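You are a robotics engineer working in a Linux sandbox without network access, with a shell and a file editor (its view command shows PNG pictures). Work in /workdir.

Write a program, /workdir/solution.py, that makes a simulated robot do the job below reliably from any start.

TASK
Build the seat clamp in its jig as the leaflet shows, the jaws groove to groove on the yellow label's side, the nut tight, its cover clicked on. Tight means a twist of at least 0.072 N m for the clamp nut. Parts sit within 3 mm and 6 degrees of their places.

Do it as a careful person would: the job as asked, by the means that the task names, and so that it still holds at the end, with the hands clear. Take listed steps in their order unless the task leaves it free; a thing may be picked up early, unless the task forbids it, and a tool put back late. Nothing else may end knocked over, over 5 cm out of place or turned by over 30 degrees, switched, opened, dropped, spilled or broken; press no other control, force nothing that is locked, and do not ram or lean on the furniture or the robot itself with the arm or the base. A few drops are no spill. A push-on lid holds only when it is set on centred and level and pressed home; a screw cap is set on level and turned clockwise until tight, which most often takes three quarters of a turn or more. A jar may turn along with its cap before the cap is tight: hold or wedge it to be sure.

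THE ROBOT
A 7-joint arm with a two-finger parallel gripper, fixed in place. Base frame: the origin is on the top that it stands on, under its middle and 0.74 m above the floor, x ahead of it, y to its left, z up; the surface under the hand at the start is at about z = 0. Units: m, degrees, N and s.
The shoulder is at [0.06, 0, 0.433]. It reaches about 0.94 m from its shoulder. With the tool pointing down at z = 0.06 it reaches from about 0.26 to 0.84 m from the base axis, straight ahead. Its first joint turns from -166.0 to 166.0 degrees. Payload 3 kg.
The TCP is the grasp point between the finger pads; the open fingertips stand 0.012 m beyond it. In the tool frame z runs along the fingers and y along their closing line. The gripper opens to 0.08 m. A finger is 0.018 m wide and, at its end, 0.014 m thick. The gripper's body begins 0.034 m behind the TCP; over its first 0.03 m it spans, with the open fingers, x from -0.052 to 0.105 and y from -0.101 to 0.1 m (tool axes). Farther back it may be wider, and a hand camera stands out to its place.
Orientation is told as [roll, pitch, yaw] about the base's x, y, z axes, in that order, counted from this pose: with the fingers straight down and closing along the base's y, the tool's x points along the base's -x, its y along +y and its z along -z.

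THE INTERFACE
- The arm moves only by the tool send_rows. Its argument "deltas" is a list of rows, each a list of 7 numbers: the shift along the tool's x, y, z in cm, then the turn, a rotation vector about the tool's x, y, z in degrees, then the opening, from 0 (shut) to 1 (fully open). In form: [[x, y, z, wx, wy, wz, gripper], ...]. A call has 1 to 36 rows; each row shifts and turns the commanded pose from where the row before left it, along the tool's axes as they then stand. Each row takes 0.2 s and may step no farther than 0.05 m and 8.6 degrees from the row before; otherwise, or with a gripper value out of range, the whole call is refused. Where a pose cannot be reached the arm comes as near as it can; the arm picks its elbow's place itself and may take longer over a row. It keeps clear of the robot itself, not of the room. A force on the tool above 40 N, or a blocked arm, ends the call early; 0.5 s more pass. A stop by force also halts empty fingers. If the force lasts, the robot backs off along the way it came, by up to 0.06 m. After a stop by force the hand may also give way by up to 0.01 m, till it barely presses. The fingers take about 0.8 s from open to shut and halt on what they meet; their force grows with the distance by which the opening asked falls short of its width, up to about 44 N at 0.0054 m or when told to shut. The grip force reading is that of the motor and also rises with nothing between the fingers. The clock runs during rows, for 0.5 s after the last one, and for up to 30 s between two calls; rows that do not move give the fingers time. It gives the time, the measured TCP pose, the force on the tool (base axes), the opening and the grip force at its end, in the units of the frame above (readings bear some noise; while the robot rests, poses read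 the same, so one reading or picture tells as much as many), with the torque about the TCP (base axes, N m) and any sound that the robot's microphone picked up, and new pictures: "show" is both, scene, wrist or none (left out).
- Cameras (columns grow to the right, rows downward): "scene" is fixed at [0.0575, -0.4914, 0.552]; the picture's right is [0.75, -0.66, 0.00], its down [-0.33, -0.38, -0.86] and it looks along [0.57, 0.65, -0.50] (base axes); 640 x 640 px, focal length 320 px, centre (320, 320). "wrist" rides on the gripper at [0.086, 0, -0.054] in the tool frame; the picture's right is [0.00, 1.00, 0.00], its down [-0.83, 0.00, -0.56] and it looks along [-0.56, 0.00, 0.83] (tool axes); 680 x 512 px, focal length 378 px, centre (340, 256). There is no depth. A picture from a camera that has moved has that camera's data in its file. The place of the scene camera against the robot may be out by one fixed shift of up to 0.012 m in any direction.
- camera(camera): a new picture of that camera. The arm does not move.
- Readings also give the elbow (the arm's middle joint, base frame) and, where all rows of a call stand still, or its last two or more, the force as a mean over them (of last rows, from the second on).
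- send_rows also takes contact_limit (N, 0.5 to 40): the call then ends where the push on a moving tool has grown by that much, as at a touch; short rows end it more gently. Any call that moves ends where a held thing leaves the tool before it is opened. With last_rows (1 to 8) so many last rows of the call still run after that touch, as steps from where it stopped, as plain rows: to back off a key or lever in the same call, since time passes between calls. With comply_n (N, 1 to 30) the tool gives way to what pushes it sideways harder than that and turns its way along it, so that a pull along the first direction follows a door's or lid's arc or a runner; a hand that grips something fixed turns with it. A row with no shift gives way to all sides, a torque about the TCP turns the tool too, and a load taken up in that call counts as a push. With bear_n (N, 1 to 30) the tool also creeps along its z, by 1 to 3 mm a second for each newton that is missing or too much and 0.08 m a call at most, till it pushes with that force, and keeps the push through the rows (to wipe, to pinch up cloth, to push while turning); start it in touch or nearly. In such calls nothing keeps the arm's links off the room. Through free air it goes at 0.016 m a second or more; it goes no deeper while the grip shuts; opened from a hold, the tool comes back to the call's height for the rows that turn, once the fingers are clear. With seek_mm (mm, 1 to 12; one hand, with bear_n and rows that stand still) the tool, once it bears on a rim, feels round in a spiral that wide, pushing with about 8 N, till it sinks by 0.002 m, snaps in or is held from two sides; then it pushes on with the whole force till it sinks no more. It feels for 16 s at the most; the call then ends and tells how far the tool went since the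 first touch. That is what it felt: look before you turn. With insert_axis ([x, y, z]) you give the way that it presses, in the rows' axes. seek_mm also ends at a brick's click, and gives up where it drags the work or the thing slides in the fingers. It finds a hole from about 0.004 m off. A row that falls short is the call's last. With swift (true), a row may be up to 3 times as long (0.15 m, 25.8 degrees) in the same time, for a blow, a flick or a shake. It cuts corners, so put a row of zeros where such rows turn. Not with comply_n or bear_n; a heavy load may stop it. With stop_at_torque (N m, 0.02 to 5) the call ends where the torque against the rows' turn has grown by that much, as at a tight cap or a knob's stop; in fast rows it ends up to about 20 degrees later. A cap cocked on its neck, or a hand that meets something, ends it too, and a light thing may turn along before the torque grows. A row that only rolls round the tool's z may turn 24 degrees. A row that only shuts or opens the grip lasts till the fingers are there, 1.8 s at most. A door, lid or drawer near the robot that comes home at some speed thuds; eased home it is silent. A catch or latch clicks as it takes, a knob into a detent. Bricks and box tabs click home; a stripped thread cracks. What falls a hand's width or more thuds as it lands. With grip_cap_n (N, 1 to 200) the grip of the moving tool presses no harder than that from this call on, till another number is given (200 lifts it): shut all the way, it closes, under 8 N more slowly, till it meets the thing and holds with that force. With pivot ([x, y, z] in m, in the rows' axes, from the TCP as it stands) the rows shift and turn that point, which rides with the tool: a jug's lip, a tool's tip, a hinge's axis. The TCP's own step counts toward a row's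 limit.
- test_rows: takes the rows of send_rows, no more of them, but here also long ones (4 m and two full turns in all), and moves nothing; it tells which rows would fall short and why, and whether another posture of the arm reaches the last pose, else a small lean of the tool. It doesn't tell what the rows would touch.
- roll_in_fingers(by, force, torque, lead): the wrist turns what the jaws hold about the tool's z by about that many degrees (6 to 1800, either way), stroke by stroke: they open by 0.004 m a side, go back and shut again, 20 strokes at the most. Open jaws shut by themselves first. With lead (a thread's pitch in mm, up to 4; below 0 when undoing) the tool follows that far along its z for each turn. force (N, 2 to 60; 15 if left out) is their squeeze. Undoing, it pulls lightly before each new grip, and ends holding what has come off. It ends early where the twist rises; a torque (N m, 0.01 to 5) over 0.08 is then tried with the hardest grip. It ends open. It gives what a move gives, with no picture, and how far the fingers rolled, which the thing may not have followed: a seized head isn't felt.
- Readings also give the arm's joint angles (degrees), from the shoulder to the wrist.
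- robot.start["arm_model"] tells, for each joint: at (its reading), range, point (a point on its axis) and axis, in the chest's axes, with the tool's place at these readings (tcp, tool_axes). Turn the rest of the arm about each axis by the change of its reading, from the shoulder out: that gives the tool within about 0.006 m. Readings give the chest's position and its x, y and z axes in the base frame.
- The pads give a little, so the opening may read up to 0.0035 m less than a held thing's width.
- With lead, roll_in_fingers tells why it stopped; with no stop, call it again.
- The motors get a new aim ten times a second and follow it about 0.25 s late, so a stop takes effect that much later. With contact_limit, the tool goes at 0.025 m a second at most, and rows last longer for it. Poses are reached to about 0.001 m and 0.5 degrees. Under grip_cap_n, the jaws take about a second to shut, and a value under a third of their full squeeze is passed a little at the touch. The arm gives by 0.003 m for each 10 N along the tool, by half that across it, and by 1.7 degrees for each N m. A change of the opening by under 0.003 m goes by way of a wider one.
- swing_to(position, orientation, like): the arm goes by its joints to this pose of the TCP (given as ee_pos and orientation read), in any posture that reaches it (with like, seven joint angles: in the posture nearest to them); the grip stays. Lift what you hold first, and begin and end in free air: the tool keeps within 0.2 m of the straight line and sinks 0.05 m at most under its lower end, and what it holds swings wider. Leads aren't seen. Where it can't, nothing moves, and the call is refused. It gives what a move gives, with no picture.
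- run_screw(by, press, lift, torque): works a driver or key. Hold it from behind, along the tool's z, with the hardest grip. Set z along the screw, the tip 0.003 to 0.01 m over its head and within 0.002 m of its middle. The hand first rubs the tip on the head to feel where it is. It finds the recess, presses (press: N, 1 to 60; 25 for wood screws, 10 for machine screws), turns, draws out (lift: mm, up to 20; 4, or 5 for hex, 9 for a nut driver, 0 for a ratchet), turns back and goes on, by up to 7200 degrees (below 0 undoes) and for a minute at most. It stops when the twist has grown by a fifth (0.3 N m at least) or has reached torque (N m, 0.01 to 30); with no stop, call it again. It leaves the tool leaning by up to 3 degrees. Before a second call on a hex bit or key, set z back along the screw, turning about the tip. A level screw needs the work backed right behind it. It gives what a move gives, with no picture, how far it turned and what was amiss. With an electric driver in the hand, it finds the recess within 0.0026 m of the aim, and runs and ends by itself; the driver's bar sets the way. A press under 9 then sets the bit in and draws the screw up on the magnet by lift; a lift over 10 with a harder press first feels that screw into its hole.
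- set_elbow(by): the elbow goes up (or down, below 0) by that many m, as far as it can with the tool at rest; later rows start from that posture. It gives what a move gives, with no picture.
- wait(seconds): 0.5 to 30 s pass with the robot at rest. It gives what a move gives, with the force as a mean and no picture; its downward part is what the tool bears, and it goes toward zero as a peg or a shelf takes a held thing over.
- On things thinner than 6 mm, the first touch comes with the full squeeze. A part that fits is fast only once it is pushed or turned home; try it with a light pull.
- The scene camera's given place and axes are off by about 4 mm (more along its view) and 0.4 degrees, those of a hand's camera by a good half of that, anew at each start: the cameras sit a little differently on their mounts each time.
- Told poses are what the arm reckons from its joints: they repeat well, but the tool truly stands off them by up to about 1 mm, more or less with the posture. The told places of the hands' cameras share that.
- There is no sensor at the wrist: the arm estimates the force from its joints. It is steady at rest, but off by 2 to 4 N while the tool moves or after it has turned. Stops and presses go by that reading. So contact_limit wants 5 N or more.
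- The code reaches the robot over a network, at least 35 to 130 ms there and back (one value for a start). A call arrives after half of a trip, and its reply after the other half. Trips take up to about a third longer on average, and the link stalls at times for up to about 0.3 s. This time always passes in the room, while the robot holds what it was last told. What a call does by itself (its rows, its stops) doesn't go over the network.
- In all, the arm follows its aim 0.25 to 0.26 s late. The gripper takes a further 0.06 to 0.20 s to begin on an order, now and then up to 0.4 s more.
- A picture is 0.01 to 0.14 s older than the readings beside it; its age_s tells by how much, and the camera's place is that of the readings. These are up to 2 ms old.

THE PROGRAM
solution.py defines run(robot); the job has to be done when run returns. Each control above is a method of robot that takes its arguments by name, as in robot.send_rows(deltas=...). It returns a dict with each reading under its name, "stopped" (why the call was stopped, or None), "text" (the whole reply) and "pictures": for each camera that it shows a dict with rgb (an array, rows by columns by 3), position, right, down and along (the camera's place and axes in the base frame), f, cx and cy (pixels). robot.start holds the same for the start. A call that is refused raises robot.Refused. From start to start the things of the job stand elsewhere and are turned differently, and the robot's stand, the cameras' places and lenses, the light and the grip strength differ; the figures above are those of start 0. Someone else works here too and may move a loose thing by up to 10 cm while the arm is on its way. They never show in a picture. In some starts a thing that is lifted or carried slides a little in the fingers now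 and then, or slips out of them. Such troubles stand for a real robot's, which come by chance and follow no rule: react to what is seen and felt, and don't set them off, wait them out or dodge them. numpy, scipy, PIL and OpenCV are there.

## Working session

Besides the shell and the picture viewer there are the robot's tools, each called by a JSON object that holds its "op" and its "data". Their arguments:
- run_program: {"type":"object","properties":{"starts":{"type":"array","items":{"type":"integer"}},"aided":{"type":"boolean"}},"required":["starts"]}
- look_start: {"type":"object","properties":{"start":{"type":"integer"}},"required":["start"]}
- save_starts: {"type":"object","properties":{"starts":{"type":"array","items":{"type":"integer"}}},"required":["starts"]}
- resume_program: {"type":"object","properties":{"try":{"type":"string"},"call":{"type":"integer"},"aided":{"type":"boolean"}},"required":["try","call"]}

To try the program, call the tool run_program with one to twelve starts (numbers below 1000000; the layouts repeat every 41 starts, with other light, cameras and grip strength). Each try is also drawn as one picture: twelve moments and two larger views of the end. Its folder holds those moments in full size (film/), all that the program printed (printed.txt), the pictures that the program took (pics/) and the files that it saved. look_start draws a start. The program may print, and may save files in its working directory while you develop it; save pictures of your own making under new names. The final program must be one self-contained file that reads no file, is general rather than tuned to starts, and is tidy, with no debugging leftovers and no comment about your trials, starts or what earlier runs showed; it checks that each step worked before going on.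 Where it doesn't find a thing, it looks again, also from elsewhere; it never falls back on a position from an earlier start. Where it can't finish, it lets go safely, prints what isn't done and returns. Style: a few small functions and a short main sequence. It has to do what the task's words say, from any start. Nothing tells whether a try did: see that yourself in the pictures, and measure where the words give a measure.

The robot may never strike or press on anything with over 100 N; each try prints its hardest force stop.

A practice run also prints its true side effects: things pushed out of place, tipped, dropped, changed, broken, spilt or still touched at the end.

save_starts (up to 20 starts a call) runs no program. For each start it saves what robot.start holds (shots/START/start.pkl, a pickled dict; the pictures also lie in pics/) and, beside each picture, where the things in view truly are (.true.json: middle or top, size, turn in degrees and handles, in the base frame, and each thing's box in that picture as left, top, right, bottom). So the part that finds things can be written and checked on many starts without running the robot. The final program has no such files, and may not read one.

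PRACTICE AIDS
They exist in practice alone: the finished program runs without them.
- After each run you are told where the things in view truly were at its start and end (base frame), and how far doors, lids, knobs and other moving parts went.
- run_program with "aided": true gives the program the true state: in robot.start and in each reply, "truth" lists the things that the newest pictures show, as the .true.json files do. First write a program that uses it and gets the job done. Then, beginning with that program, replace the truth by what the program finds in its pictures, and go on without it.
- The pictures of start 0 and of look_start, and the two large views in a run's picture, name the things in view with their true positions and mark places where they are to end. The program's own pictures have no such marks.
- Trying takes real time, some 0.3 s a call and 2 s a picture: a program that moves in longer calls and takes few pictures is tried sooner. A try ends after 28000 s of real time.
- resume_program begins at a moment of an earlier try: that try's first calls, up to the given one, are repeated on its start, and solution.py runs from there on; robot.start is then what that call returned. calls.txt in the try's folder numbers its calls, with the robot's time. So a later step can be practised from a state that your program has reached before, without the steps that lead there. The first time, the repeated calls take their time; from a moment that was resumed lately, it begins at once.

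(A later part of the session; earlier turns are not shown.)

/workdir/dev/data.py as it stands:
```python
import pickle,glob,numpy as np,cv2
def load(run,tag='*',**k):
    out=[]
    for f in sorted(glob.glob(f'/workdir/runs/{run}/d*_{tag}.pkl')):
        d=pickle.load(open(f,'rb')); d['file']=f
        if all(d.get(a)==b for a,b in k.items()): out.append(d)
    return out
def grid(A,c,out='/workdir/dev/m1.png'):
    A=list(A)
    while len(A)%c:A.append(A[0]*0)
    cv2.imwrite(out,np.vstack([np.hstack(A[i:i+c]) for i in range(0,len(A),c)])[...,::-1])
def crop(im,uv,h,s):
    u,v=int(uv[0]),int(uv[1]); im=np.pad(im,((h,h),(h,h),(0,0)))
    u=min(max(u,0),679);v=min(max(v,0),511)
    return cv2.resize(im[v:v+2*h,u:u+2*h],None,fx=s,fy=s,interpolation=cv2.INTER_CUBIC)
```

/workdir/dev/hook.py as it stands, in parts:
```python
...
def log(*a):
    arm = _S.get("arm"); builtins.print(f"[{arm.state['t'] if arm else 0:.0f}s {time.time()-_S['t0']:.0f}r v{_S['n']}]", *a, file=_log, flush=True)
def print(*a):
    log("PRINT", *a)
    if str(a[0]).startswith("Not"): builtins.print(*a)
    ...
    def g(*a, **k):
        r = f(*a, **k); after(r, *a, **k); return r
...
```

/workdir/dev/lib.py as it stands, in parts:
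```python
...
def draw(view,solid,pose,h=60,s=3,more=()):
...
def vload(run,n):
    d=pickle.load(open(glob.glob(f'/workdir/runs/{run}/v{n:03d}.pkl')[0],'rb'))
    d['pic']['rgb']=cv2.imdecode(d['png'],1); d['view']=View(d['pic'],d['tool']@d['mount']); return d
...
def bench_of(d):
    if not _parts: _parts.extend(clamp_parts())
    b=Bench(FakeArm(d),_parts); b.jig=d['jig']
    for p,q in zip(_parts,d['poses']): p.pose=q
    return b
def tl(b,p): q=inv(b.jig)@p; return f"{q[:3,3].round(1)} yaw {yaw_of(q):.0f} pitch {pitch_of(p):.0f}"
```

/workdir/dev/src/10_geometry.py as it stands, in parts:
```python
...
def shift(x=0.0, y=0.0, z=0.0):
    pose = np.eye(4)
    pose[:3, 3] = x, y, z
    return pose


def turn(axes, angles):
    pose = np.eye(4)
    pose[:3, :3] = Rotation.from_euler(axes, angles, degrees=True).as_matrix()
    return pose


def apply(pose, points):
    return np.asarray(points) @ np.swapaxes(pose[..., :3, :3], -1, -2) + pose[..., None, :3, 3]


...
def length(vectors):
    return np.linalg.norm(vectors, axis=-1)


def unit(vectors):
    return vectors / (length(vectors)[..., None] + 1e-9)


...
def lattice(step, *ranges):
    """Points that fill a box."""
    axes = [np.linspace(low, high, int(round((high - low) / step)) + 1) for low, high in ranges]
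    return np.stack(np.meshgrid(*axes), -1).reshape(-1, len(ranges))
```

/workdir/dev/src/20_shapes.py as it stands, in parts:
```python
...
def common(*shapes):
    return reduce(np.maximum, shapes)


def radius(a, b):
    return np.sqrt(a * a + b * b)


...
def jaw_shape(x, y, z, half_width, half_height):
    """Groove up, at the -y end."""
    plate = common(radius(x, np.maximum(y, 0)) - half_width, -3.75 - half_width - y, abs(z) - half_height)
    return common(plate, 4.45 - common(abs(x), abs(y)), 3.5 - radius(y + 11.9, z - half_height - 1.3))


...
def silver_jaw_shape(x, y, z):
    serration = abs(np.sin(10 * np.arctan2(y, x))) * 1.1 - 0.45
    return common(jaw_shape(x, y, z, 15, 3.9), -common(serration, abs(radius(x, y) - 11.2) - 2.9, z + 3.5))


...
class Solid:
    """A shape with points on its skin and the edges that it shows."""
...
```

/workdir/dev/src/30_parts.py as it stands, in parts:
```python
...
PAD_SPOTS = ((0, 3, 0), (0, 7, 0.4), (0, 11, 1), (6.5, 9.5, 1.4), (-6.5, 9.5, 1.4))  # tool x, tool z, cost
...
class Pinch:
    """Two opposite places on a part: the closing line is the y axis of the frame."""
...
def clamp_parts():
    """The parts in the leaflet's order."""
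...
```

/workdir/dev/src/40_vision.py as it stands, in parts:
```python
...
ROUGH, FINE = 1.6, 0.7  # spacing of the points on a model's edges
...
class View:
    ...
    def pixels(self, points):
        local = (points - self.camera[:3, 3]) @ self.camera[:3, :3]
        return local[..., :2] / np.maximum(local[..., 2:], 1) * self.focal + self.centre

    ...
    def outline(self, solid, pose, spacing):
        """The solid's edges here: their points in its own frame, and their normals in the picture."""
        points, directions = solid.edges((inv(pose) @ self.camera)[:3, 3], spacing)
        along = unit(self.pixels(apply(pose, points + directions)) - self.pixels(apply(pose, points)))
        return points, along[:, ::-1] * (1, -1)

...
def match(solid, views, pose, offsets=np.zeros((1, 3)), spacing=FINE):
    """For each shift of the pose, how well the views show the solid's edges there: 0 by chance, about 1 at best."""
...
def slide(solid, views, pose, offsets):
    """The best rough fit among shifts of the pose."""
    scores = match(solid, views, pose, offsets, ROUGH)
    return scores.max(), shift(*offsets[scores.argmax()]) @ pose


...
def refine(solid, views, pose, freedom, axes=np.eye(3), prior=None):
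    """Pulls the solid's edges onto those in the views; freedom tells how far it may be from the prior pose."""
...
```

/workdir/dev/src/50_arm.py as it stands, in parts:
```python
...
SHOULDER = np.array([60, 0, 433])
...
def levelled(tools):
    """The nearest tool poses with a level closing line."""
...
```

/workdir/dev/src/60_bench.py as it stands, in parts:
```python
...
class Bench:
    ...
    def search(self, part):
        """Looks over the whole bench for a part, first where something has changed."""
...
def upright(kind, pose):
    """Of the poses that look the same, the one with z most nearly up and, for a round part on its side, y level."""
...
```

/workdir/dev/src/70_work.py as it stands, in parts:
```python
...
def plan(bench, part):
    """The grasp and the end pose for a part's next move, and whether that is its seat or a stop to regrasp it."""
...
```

View /workdir/dev/m1.png

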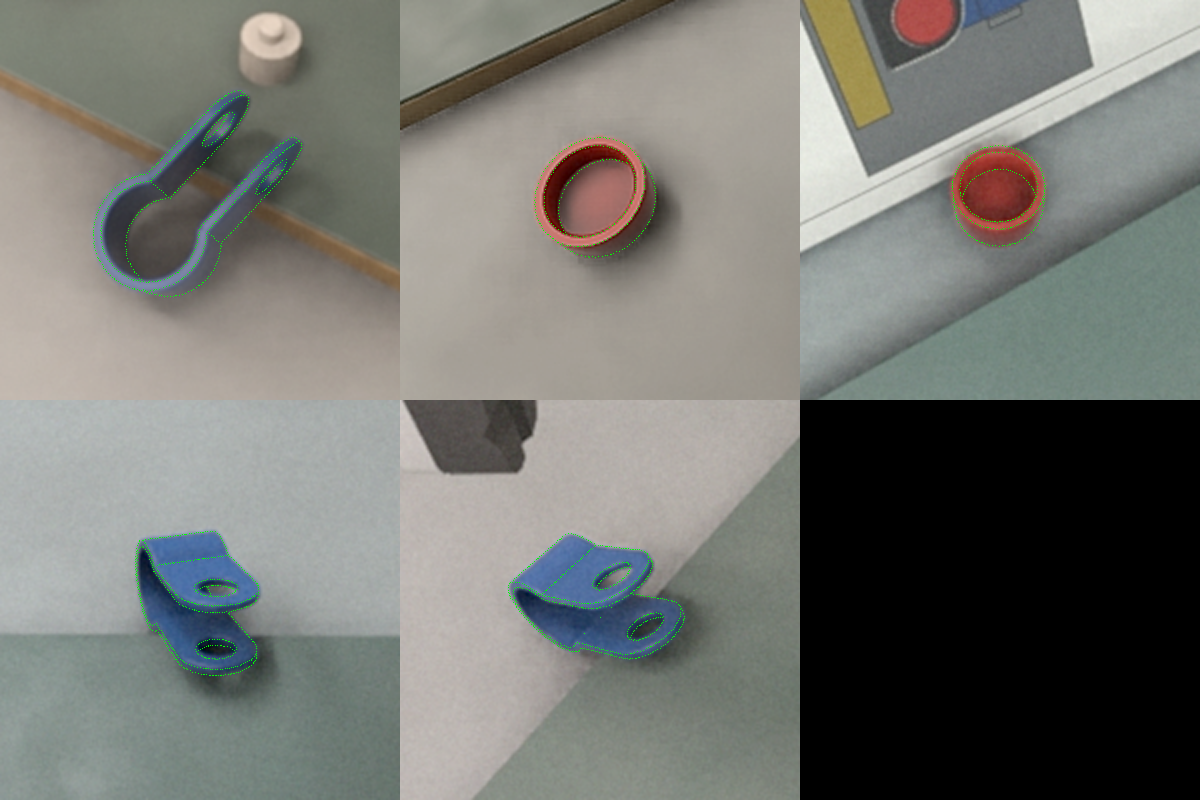

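```bash
cd /workdir/dev; cat >> lib.py <<'EOF'
import re
NAMES=["bolt","lower washer","lower black jaw","lower silver jaw","band","upper silver jaw","upper black jaw","upper washer","nut","cover"]
def finds(pat):
    out=[]
    for f in sorted(glob.glob(f'/workdir/runs/{pat}/log.txt')):
        run=f.split('/')[-2]
        for l in open(f):
            m=re.search(r' v(\d+)\] accept ([a-z ]+) \[',l)
            if m and glob.glob(f'/workdir/runs/{run}/v{int(m[1])+1:03d}.pkl'): out.append((run,int(m[1]),NAMES.index(m[2])))
    return out
def case(run,n,k):
    a,b,c=[vload(run,n+i) for i in (-1,0,1)]
    return [a['view'],b['view']],c['poses'][k],b
EOF
cat > g1.py <<'EOF'
from lib import *
P=clamp_parts(); ims=[]
cs=[('018_start5',59,5),('018_start5',64,5)]+[c for c in finds('018_start[35]') if c[2] in(3,5)][:4]
for c in cs:
    vs,pose,d=case(*c); so=P[c[2]].kind.solid
    fl=refine(so,vs,slide(so,vs,pose@turn('y',180),lattice(1,(-2,2),(-2,2),(-2,2)))[1],(1.5,1.5,1.5,3,3,6))
    print(c,match(so,vs,pose),fl[0])
    ser=pose if pose[2,2]<0 else fl[1]; gro=fl[1] if pose[2,2]<0 else pose
    for v in vs[:1]:
        cc=v.pixels(apply(pose,[so.middle]))[0]
        ims+= [crop((255*(v.rgb/255.)**0.7).astype('u1'),cc,65,3)[::-1,::-1],draw(v,so,ser,65,3),draw(v,so,gro,65,3)]
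grid(ims,3); im=cv2.imread('m1.png'); cv2.imwrite('m1.png',im[:1170]); cv2.imwrite('m2.png',im[1170:])
EOF
OMP_NUM_THREADS=1 python g1.py
```

```text
('018_start5', 59, 5) [0.44] 0.4020183681131063
('018_start5', 64, 5) [0.27] 0.2846353613205035
('018_start3', 37, 3) [0.35] 0.34466923613633316
('018_start3', 42, 3) [0.39] 0.3481394433326942
('018_start3', 51, 5) [0.53] 0.2872028128830367
('018_start3', 56, 5) [0.39] 0.23762350986959888
```

View /workdir/dev/m1.png

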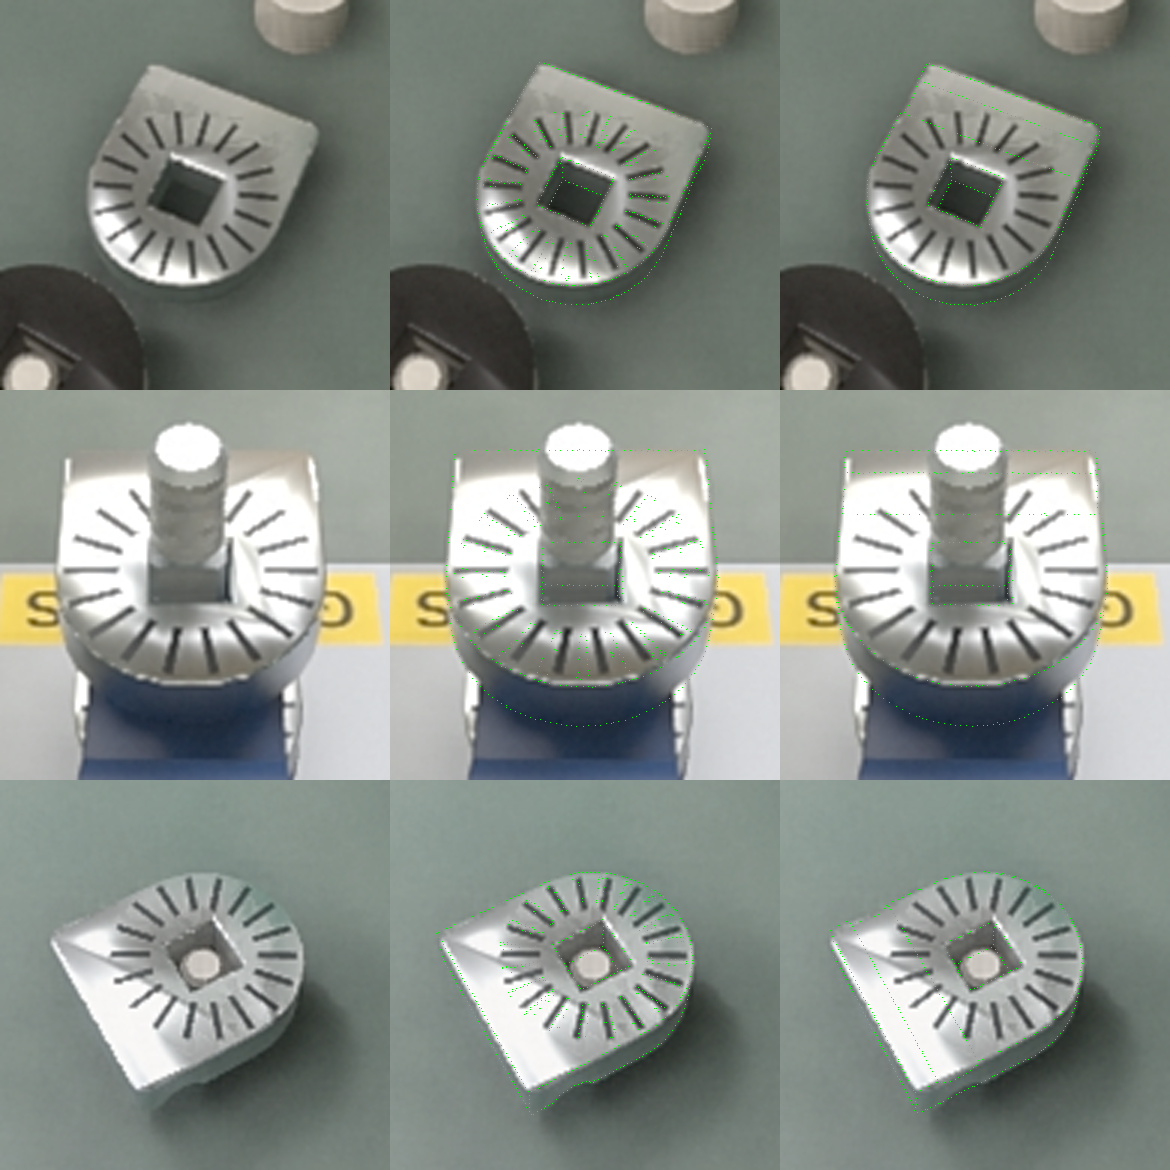

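View /workdir/dev/m2.png

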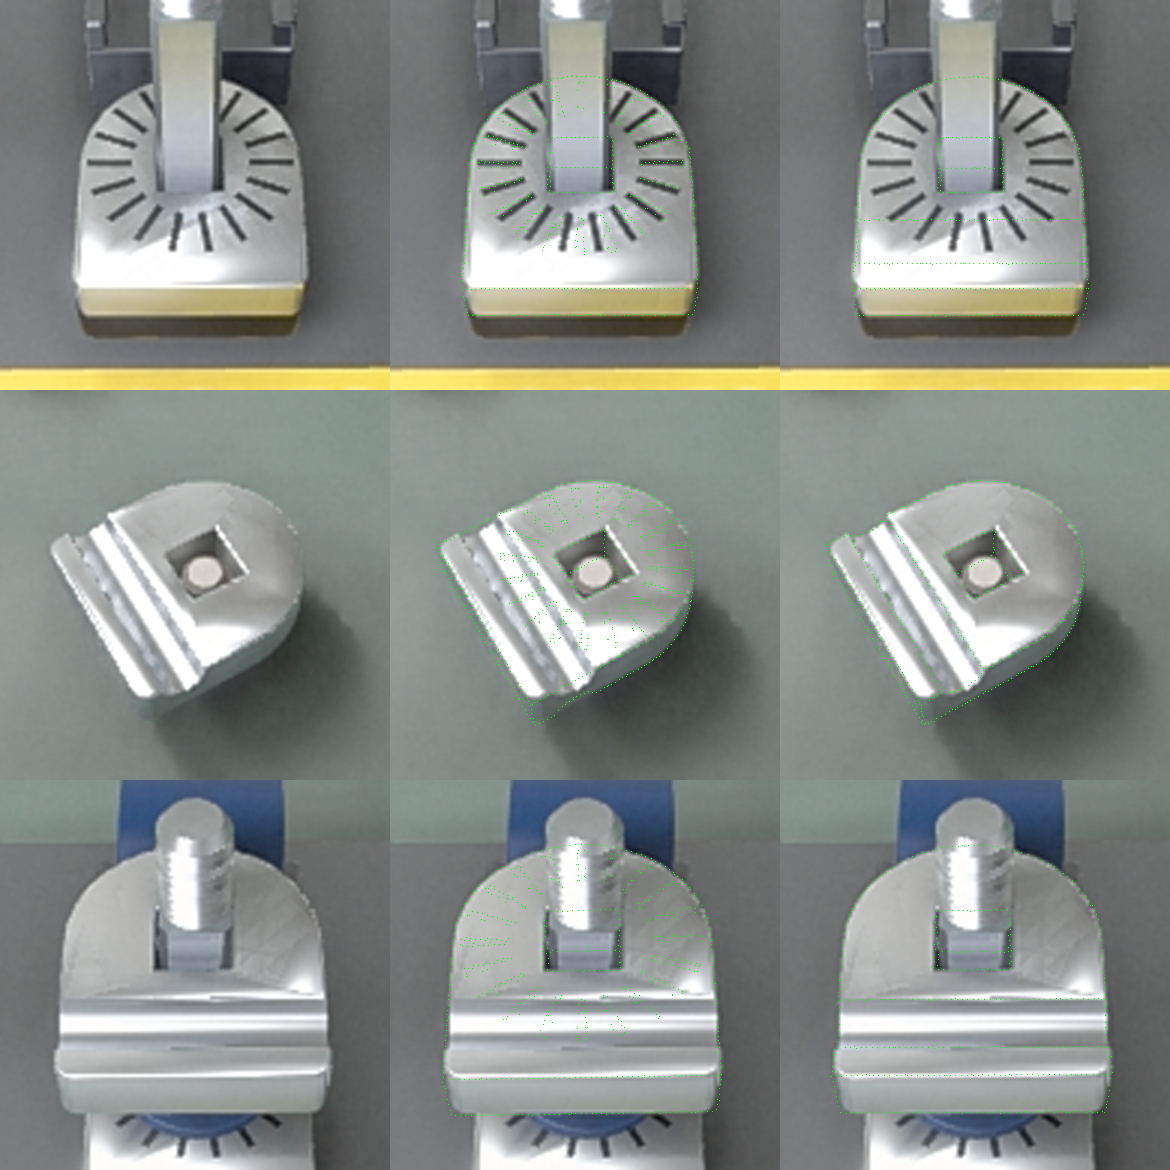

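```bash
cd /workdir/dev; python - <<'EOF'
import re
p='src/20_shapes.py'; s=open(p).read()
s=s.replace("serration = abs(np.sin(10 * np.arctan2(y, x))) * 1.1 - 0.45","serration = abs(np.sin(9 * np.arctan2(y, x))) * radius(x, y) / 9 - 0.45")
s=s.replace("abs(radius(x, y) - 11.2) - 2.9","abs(radius(x, y) - 10.6) - 3")
open(p,'w').write(s)
EOF
cat > g2.py <<'EOF'
from lib import *
import collections
P=clamp_parts(); R=collections.defaultdict(list)
def loc(so,vs,pose,zr=(-2,2)): return refine(so,vs,slide(so,vs,pose,lattice(1,(-2,2),(-2,2),zr))[1],(1.5,1.5,1.5,3,3,6))
seen=set()
for c in finds(sys.argv[1]):
    vs,pose,d=case(*c); k=c[2]; so=P[k].kind.solid
    if pose is None: continue
    seat=length((inv(d['jig'])@pose)[:2,3])<5
    key=(c[0],k,seat)
    if key in seen: continue
    seen.add(key)
    t=loc(so,vs,pose)[0]; f=loc(so,vs,pose@turn('y',180))[0]; r=loc(so,vs,pose@turn('z',180))[0]; r9=loc(so,vs,pose@turn('z',90))[0]
    nx=loc(P[k+1].kind.solid,vs,d['jig']@P[k+1].seat,(-1,max(4,102-P[k+1].seat[2,3])))[0] if seat and k<9 else 0
    R[k,seat].append((t,f,r,r9,nx))
for (k,seat),v in sorted(R.items()):
    v=np.array(v); print(f"{NAMES[k]:18s} {'seat' if seat else 'free'} true {v[:,0].min():.2f}-{v[:,0].max():.2f} margin flip {(v[:,0]-v[:,1]).min():.2f} rot {(v[:,0]-v[:,2]).min():.2f} r90 {(v[:,0]-v[:,3]).min():.2f} next-absent {v[:,4].max():.2f}",(v[:,0]-v[:,1]).round(2))
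EOF
time OMP_NUM_THREADS=1 python g2.py '01[78]_*'
```

```text
bolt               free true 0.29-0.36 margin flip 0.13 rot -0.01 r90 -0.01 next-absent 0.00 [0.15 0.16 0.14 0.14 0.13 0.14 0.15 0.15 0.19 0.16]
bolt               seat true 0.33-0.39 margin flip 0.11 rot -0.01 r90 -0.01 next-absent 0.06 [0.14 0.13 0.13 0.12 0.11 0.14 0.14 0.12 0.15 0.13]
lower washer       free true 0.60-0.64 margin flip -0.00 rot -0.01 r90 -0.02 next-absent 0.00 [ 0.01  0.01  0.01  0.01 -0.    0.01  0.01  0.01  0.    0.  ]
lower washer       seat true 0.31-0.36 margin flip -0.01 rot -0.01 r90 -0.01 next-absent 0.14 [-0.01 -0.01  0.   -0.    0.01 -0.01  0.01  0.01  0.01  0.01]
lower black jaw    free true 0.42-0.51 margin flip 0.02 rot 0.28 r90 0.21 next-absent 0.00 [0.04 0.04 0.02 0.04 0.04 0.04 0.05 0.03 0.03 0.03]
lower black jaw    seat true 0.40-0.48 margin flip 0.03 rot 0.24 r90 0.24 next-absent 0.12 [0.05 0.05 0.07 0.1  0.03 0.05 0.04 0.04 0.06 0.05]
lower silver jaw   free true 0.35-0.43 margin flip 0.01 rot 0.17 r90 0.13 next-absent 0.00 [0.05 0.06 0.06 0.06 0.02 0.05 0.04 0.03 0.05 0.01]
lower silver jaw   seat true 0.36-0.42 margin flip 0.03 rot 0.16 r90 0.15 next-absent 0.04 [0.07 0.04 0.04 0.06 0.03 0.06 0.04 0.05 0.05 0.03]
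band               free true 0.53-0.66 margin flip -0.01 rot 0.39 r90 0.36 next-absent 0.00 [ 0.    0.    0.01 -0.01  0.   -0.   -0.   -0.   -0.   -0.01]
band               seat true 0.38-0.43 margin flip -0.02 rot 0.32 r90 0.26 next-absent 0.07 [-0.   -0.02  0.01 -0.    0.   -0.01 -0.01]
upper silver jaw   free true 0.45-0.53 margin flip 0.20 rot 0.30 r90 0.24 next-absent 0.00 [0.21 0.25 0.22 0.21 0.24 0.2  0.21]
upper silver jaw   seat true 0.28-0.42 margin flip -0.06 rot 0.19 r90 0.15 next-absent 0.19 [ 0.19  0.12  0.15  0.17  0.14  0.14 -0.06]
upper black jaw    free true 0.43-0.49 margin flip 0.08 rot 0.27 r90 0.23 next-absent 0.00 [0.09 0.09 0.09 0.08 0.08 0.08 0.1 ]
upper black jaw    seat true 0.35-0.40 margin flip 0.06 rot 0.20 r90 0.18 next-absent 0.14 [0.1  0.11 0.09 0.08 0.06 0.09 0.07]
upper washer       free true 0.55-0.65 margin flip -0.00 rot -0.01 r90 -0.01 next-absent 0.00 [ 0.01  0.01  0.   -0.    0.    0.01  0.02]
upper washer       seat true 0.45-0.51 margin flip -0.00 rot -0.01 r90 -0.01 next-absent 0.07 [ 0.01  0.    0.02  0.    0.01 -0.    0.  ]
nut                free true 0.45-0.56 margin flip 0.29 rot -0.03 r90 0.12 next-absent 0.00 [0.32 0.33 0.33 0.35 0.29 0.32 0.33]
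nut                seat true 0.49-0.56 margin flip 0.27 rot 0.01 r90 0.19 next-absent 0.26 [0.39 0.3  0.28 0.41 0.28 0.27 0.3 ]
cover              free true 0.48-0.64 margin flip 0.12 rot -0.01 r90 -0.00 next-absent 0.00 [0.16 0.19 0.15 0.15 0.16 0.16 0.12 0.15 0.15 0.19]
real	4m5.980s
user	4m3.049s
sys	0m0.416s
```

```bash
cd /workdir/dev; cat > g1.py <<'EOF'
from lib import *
P=clamp_parts(); ims=[]
F=finds('018_start*')
cs=[c for c in F if c[2]==2][:8:3]+[c for c in F if c[2]==6][:1]
for c in cs:
    vs,pose,d=case(*c); so=P[c[2]].kind.solid
    for v in vs:
        cc=v.pixels(apply(pose,[so.middle]))[0]
        ims+= [crop((255*(v.rgb/255.)**0.5).astype('u1'),cc,50,3)[::-1,::-1],draw(v,so,pose,50,3)]
grid(ims,4)
cs=[c for c in F if c[2]==3][:8]
D=[case(*c) for c in cs]
for hw,dep in ((0.45,3.5),(0.6,3.5),(0.7,3.5),(0.6,3.2),(0.7,3.2),(0.6,2.6),(0.7,2.6)):
    def sh(x,y,z):
        s=abs(np.sin(9*np.arctan2(y,x)))*radius(x,y)/9-hw
        return common(jaw_shape(x, y, z, 15, 3.9), -common(s, abs(radius(x, y) - 10.6) - 3, z + dep))
    so=Solid(sh); print(hw,dep,np.array([refine(so,vs,p,(1.5,1.5,1.5,3,3,6))[0] for vs,p,d in D]),len(D[0][0][0].outline(so,D[0][1],FINE)[0]))
print(len(D[0][0][0].outline(so,D[0][1]@turn('y',180),FINE)[0]),9*so.size/FINE)
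EOF
OMP_NUM_THREADS=1 python g1.py
```

```text
0.45 3.5 [0.42 0.41 0.42 0.41 0.35 0.36 0.4  0.41] 611
0.6 3.5 [0.41 0.41 0.42 0.42 0.37 0.38 0.41 0.41] 611
0.7 3.5 [0.41 0.42 0.41 0.43 0.37 0.39 0.39 0.43] 627
0.6 3.2 [0.44 0.42 0.45 0.43 0.37 0.38 0.42 0.42] 638
0.7 3.2 [0.43 0.42 0.43 0.43 0.39 0.4  0.42 0.41] 657
0.6 2.6 [0.43 0.46 0.46 0.46 0.39 0.41 0.43 0.46] 681
0.7 2.6 [0.42 0.44 0.44 0.44 0.38 0.4  0.42 0.44] 704
401 313.87302760080485
```

View /workdir/dev/m1.png

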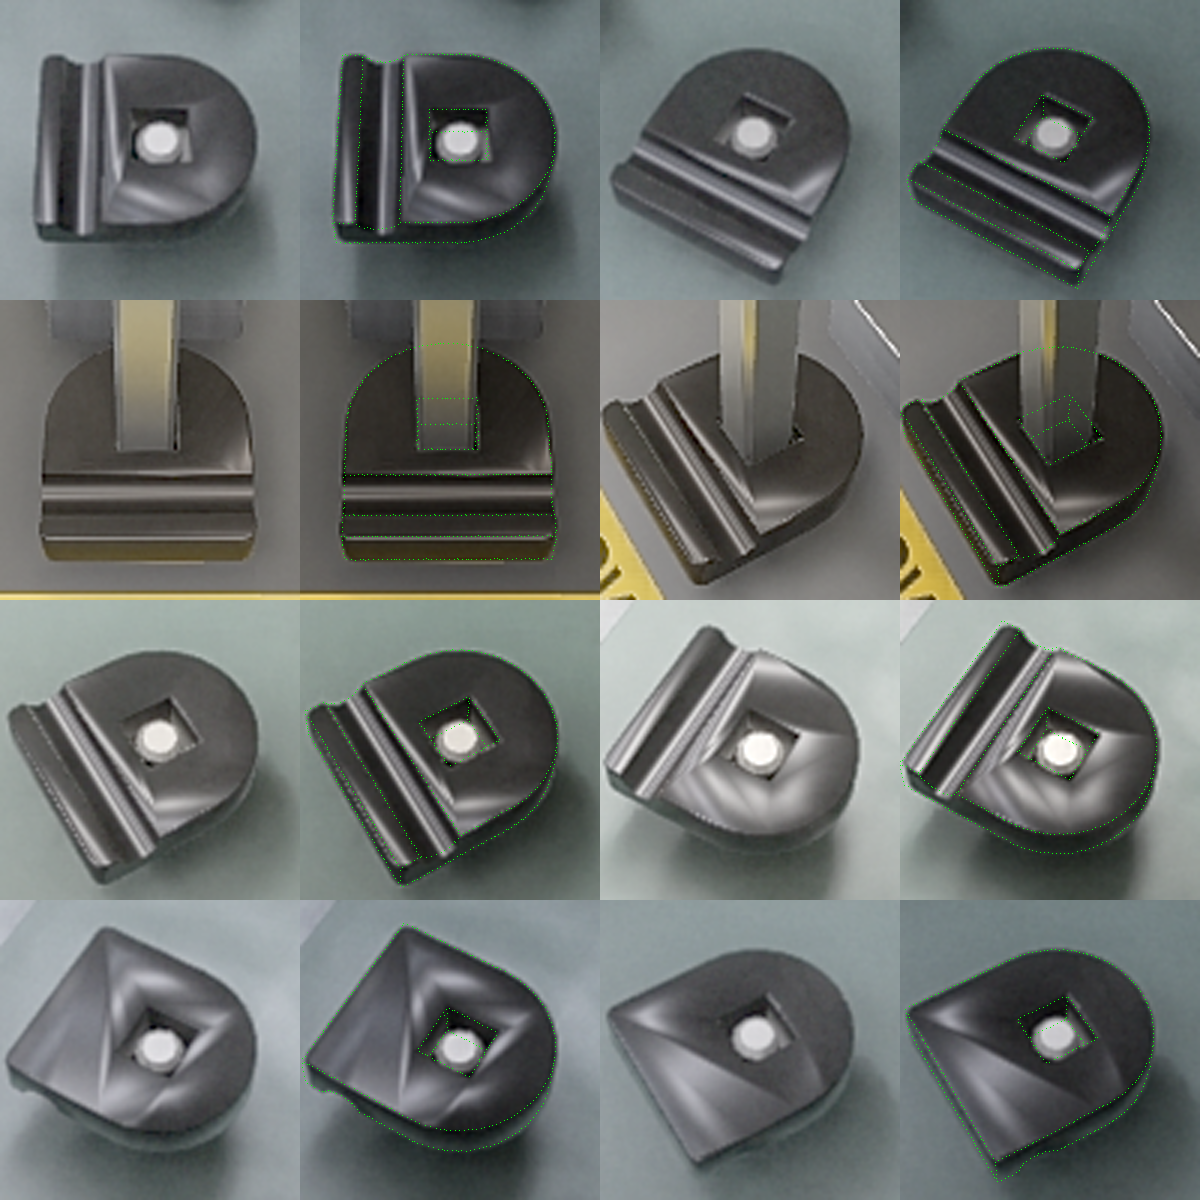

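```bash
cd /workdir/dev; cat > ed.py <<'EOF'
def sub(f,*pairs):
    import glob
    p=glob.glob(f'/workdir/dev/src/{f}*')[0] if f[0].isdigit() else f; s=open(p).read()
    for a,b in zip(pairs[::2],pairs[1::2]):
        assert s.count(a)==1,(s.count(a),a); s=s.replace(a,b)
    open(p,'w').write(s)
EOF
python - <<'EOF'
from ed import sub
sub('20',"/ 9 - 0.45","/ 9 - 0.6","- 3, z + 3.5))","- 3, z + 2.6))")
sub('40',"""        usual = 9 * solid.size / spacing
        count = (usual + 2 * len(points)) / 3 if spacing == FINE else (2 * usual + len(points)) / 3
""","""        count = (9 * solid.size / spacing + len(points)) / 2
""")
sub('30',"range(0, 360, 15), pad_spots","range(0, 360, 5), pad_spots",
"""def all_round(width):
    return [Pinch(turn("z", angle), width) for angle in range(0, 180, 30)]""",
"""def all_round(width, z=0.0, cost=0.0):
    return [Pinch(shift(z=z) @ turn("z", angle), width, cost) for angle in range(0, 180, 30)]""",
"all_round(23.4),","all_round(23.4) + all_round(23.4, -3, 0.5),",
"""54.4, 1, for_fitting=False)],""","""54.4, 1, for_fitting=False),
                             Pinch(shift(y=29.1) @ turn("x", 90), 26.7, for_fitting=False)],""",
"pad_spots=PAD_SPOTS[:2]","pad_spots=PAD_SPOTS[:2]")
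sub('50','''def levelled(tools):
    """The nearest tool poses with a level closing line."""
    result = tools.copy()
    result[..., :3, 1] = unit(tools[..., :3, 1] * (1, 1, 0))
''','''def levelled(tools):
    """The nearest tool poses with a level closing line; at the end of the arm's reach, they lean outwards."""
    outward, closing = (tools[..., :3, 3] - SHOULDER) * (1, 1, 0), unit(tools[..., :3, 1] * (1, 1, 0))
    closing[..., 2] = np.clip((length(outward) - 755) / 150, 0, 0.4) * (closing * unit(outward)).sum(-1)
    result = tools.copy()
    result[..., :3, 1] = unit(closing)
''')
EOF
cat > p2.py <<'EOF'
from lib import *
def chain(b,part,verbose=True):
    for i in range(5):
        t=time.time()
        try: g,end,seat=plan(b,part)
        except Trouble as e:
            if verbose: print('   FAIL',e)
            return None
        if verbose: print(f'   w{g.width} o{g.opening} c{g.cost:.1f}',tl(b,levelled(part.pose@g.pose)),f'roll {levelled(part.pose@g.pose)[2,1]:.2f} ->',tl(b,end@g.pose),seat,f'{time.time()-t:.1f}s')
        if seat: return i
        part.pose=upright(part.kind,shift(z=-1.5)@end)
if __name__=='__main__':
  for run,n,k in (('018_start6',66,4),('018_start19',105,9),('018_start37',107,9),('018_start27',66,4),('018_start38',66,4)):
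    d=vload(run,n); b=bench_of(d); part=b.parts[k]; print(run,part.name); chain(b,part)
  for n,k in ((14,0),(21,1),(28,2),(35,3),(49,5),(65,7),(72,8)):
    for r in b.parts[k].kind.rests:
      d=vload('017_start0',n); b=bench_of(d); part=b.parts[k]; part.pose=b.jig@shift(-60,120,12)@turn('z',30)@r; print(part.name,r[2,:3]); chain(b,part)
EOF
OMP_NUM_THREADS=1 python p2.py
```

```text
018_start6 band
   FAIL no grasp reaches it
018_start19 cover
   w23.4 o38.4 c0.4 [322.9 -66.   13.3] yaw 115 pitch 5 roll 0.00 -> [ -20.4 -200.4   15.1] yaw -135 pitch 5 False 9.0s
   w23.4 o38.4 c0.4 [ -20.  -200.    13.6] yaw 105 pitch 0 roll 0.00 -> [ -20.  -200.    15.1] yaw 105 pitch 0 False 9.2s
   w23.4 o38.4 c0.4 [ -20.  -200.    13.6] yaw 105 pitch 0 roll 0.00 -> [ -20.  -200.    15.1] yaw 105 pitch 0 False 9.0s
   w23.4 o38.4 c0.4 [ -20.  -200.    13.6] yaw 105 pitch 0 roll 0.00 -> [ -20.  -200.    15.1] yaw 105 pitch 0 False 8.7s
   w23.4 o38.4 c0.4 [ -20.  -200.    13.6] yaw 105 pitch 0 roll 0.00 -> [ -20.  -200.    15.1] yaw 105 pitch 0 False 8.7s
018_start37 cover
   w23.4 o38.4 c1.9 [127.  205.   16.7] yaw 101 pitch -21 roll 0.00 -> [ -11.  -197.6   17.8] yaw -165 pitch -20 False 8.8s
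   w23.4 o38.4 c0.4 [ -20.  -200.    13.6] yaw 105 pitch 0 roll 0.00 -> [ -20.  -200.    15.1] yaw 105 pitch 0 False 9.2s
   w23.4 o38.4 c0.4 [ -20.  -200.    13.6] yaw 105 pitch 0 roll 0.00 -> [ -20.  -200.    15.1] yaw 105 pitch 0 False 8.8s
   w23.4 o38.4 c0.4 [ -20.  -200.    13.6] yaw 105 pitch 0 roll 0.00 -> [ -20.  -200.    15.1] yaw 105 pitch 0 False 10.0s
   w23.4 o38.4 c0.4 [ -20.  -200.    13.6] yaw 105 pitch 0 roll 0.00 -> [ -20.  -200.    15.1] yaw 105 pitch 0 False 9.6s
018_start27 band
   w22.0 o37.0 c0.4 [-292.3   12.8   33.2] yaw -163 pitch -27 roll -0.21 -> [ 0.  15.6 75.9] yaw 90 pitch -50 True 0.5s
018_start38 band
   w22.0 o37.0 c0.4 [-294.4   22.3   31.8] yaw -3 pitch 30 roll 0.09 -> [ 0.  15.3 75.4] yaw -90 pitch 55 True 0.5s
bolt [-1.    0.   -0.03]
   w8.0 o23.0 c1.4 [-49.2 126.3  28.3] yaw -150 pitch -27 roll -0.00 -> [  0.  -11.4  73.3] yaw -90 pitch 65 True 0.7s
lower washer [0. 0. 1.]
   w22.0 o37.0 c1.0 [-60. 120.  24.] yaw 90 pitch 0 roll 0.00 -> [-0.   0.  46.4] yaw 90 pitch 0 True 3.9s
lower black jaw [0. 0. 1.]
   w30.0 o45.0 c1.0 [-59.4 119.   26.5] yaw 120 pitch 0 roll 0.00 -> [ 0.  -3.  50.9] yaw 90 pitch 0 True 0.9s
lower black jaw [0. 1. 0.]
   w30.0 o45.0 c0.4 [-58.  116.5  33.2] yaw -60 pitch 35 roll -0.00 -> [ 0.   2.7 43.9] yaw -90 pitch -55 True 1.0s
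lower black jaw [ 0.  0. -1.]
   FAIL no grasp reaches it
lower black jaw [-1.  0.  0.]
   w33.7 o48.7 c1.8 [-56.  122.3  36.7] yaw -150 pitch -25 roll -0.00 -> [-10.   -1.9  44.5] yaw 180 pitch 65 True 1.0s
lower black jaw [1. 0. 0.]
   FAIL no grasp reaches it
lower silver jaw [0. 0. 1.]
   FAIL no grasp reaches it
lower silver jaw [0. 1. 0.]
   w30.0 o45.0 c0.4 [-62.  123.5  33.5] yaw 120 pitch 35 roll 0.00 -> [ 0.   2.7 51.4] yaw -90 pitch -55 True 1.0s
lower silver jaw [ 0.  0. -1.]
   w30.0 o45.0 c1.0 [-60.6 121.   26.9] yaw -60 pitch -0 roll -0.00 -> [ 0.  -3.  58.4] yaw 90 pitch 0 True 1.0s
lower silver jaw [-1.  0.  0.]
   FAIL no grasp reaches it
lower silver jaw [1. 0. 0.]
   w33.7 o48.7 c1.8 [-56.  122.3  37. ] yaw -150 pitch -25 roll -0.00 -> [-10.   -1.9  52. ] yaw -180 pitch 65 True 1.0s
upper silver jaw [0. 0. 1.]
   w30.0 o45.0 c1.0 [-59.9 119.9  26.9] yaw 120 pitch 5 roll 0.00 -> [-0.  -2.  86.4] yaw 90 pitch 5 True 1.0s
upper silver jaw [0. 1. 0.]
   w30.0 o45.0 c0.0 [-59.4 118.9  30.5] yaw -60 pitch 25 roll -0.00 -> [ 0.  -0.3 76.7] yaw -90 pitch -65 True 1.0s
upper silver jaw [ 0.  0. -1.]
   FAIL no grasp reaches it
upper silver jaw [-1.  0.  0.]
   FAIL no grasp reaches it
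upper silver jaw [1. 0. 0.]
   FAIL no grasp reaches it
upper washer [0. 0. 1.]
   w22.0 o37.0 c1.0 [-60. 120.  24.] yaw 90 pitch 0 roll 0.00 -> [ 0.   0.  98.4] yaw 90 pitch 0 True 4.1s
nut [0. 0. 1.]
   w13.0 o28.0 c0.0 [-60.  120.   26.5] yaw 180 pitch 0 roll -0.00 -> [ -0.   -0.  110.3] yaw 90 pitch 0 True 2.2s
nut [-0.97  0.   -0.26]
   w15.0 o30.0 c2.0 [-65.1 117.   27.9] yaw -150 pitch 35 roll -0.00 -> [ -24.2 -195.8   17.4] yaw 135 pitch 35 False 2.1s
   w15.0 o30.0 c2.0 [ -15.3 -204.7   15.4] yaw -45 pitch 40 roll -0.00 -> [  8.1   4.7 104.4] yaw -150 pitch -65 True 2.0s
nut [-0.  0. -1.]
   w13.0 o28.0 c0.0 [-60.  120.   26.5] yaw 180 pitch 0 roll -0.00 -> [ -20. -200.   16.] yaw 105 pitch 0 False 2.2s
   w13.0 o28.0 c0.0 [ -20.  -200.    14.5] yaw 165 pitch 0 roll 0.00 -> [ -20. -200.   16.] yaw 165 pitch 0 False 2.1s
   w13.0 o28.0 c0.0 [ -20.  -200.    14.5] yaw 165 pitch 0 roll 0.00 -> [ -20. -200.   16.] yaw 165 pitch 0 False 2.1s
   w13.0 o28.0 c0.0 [ -20.  -200.    14.5] yaw 165 pitch 0 roll 0.00 -> [ -20. -200.   16.] yaw 165 pitch 0 False 2.1s
   w13.0 o28.0 c0.0 [ -20.  -200.    14.5] yaw 165 pitch 0 roll 0.00 -> [ -20. -200.   16.] yaw 165 pitch 0 False 2.1s
```

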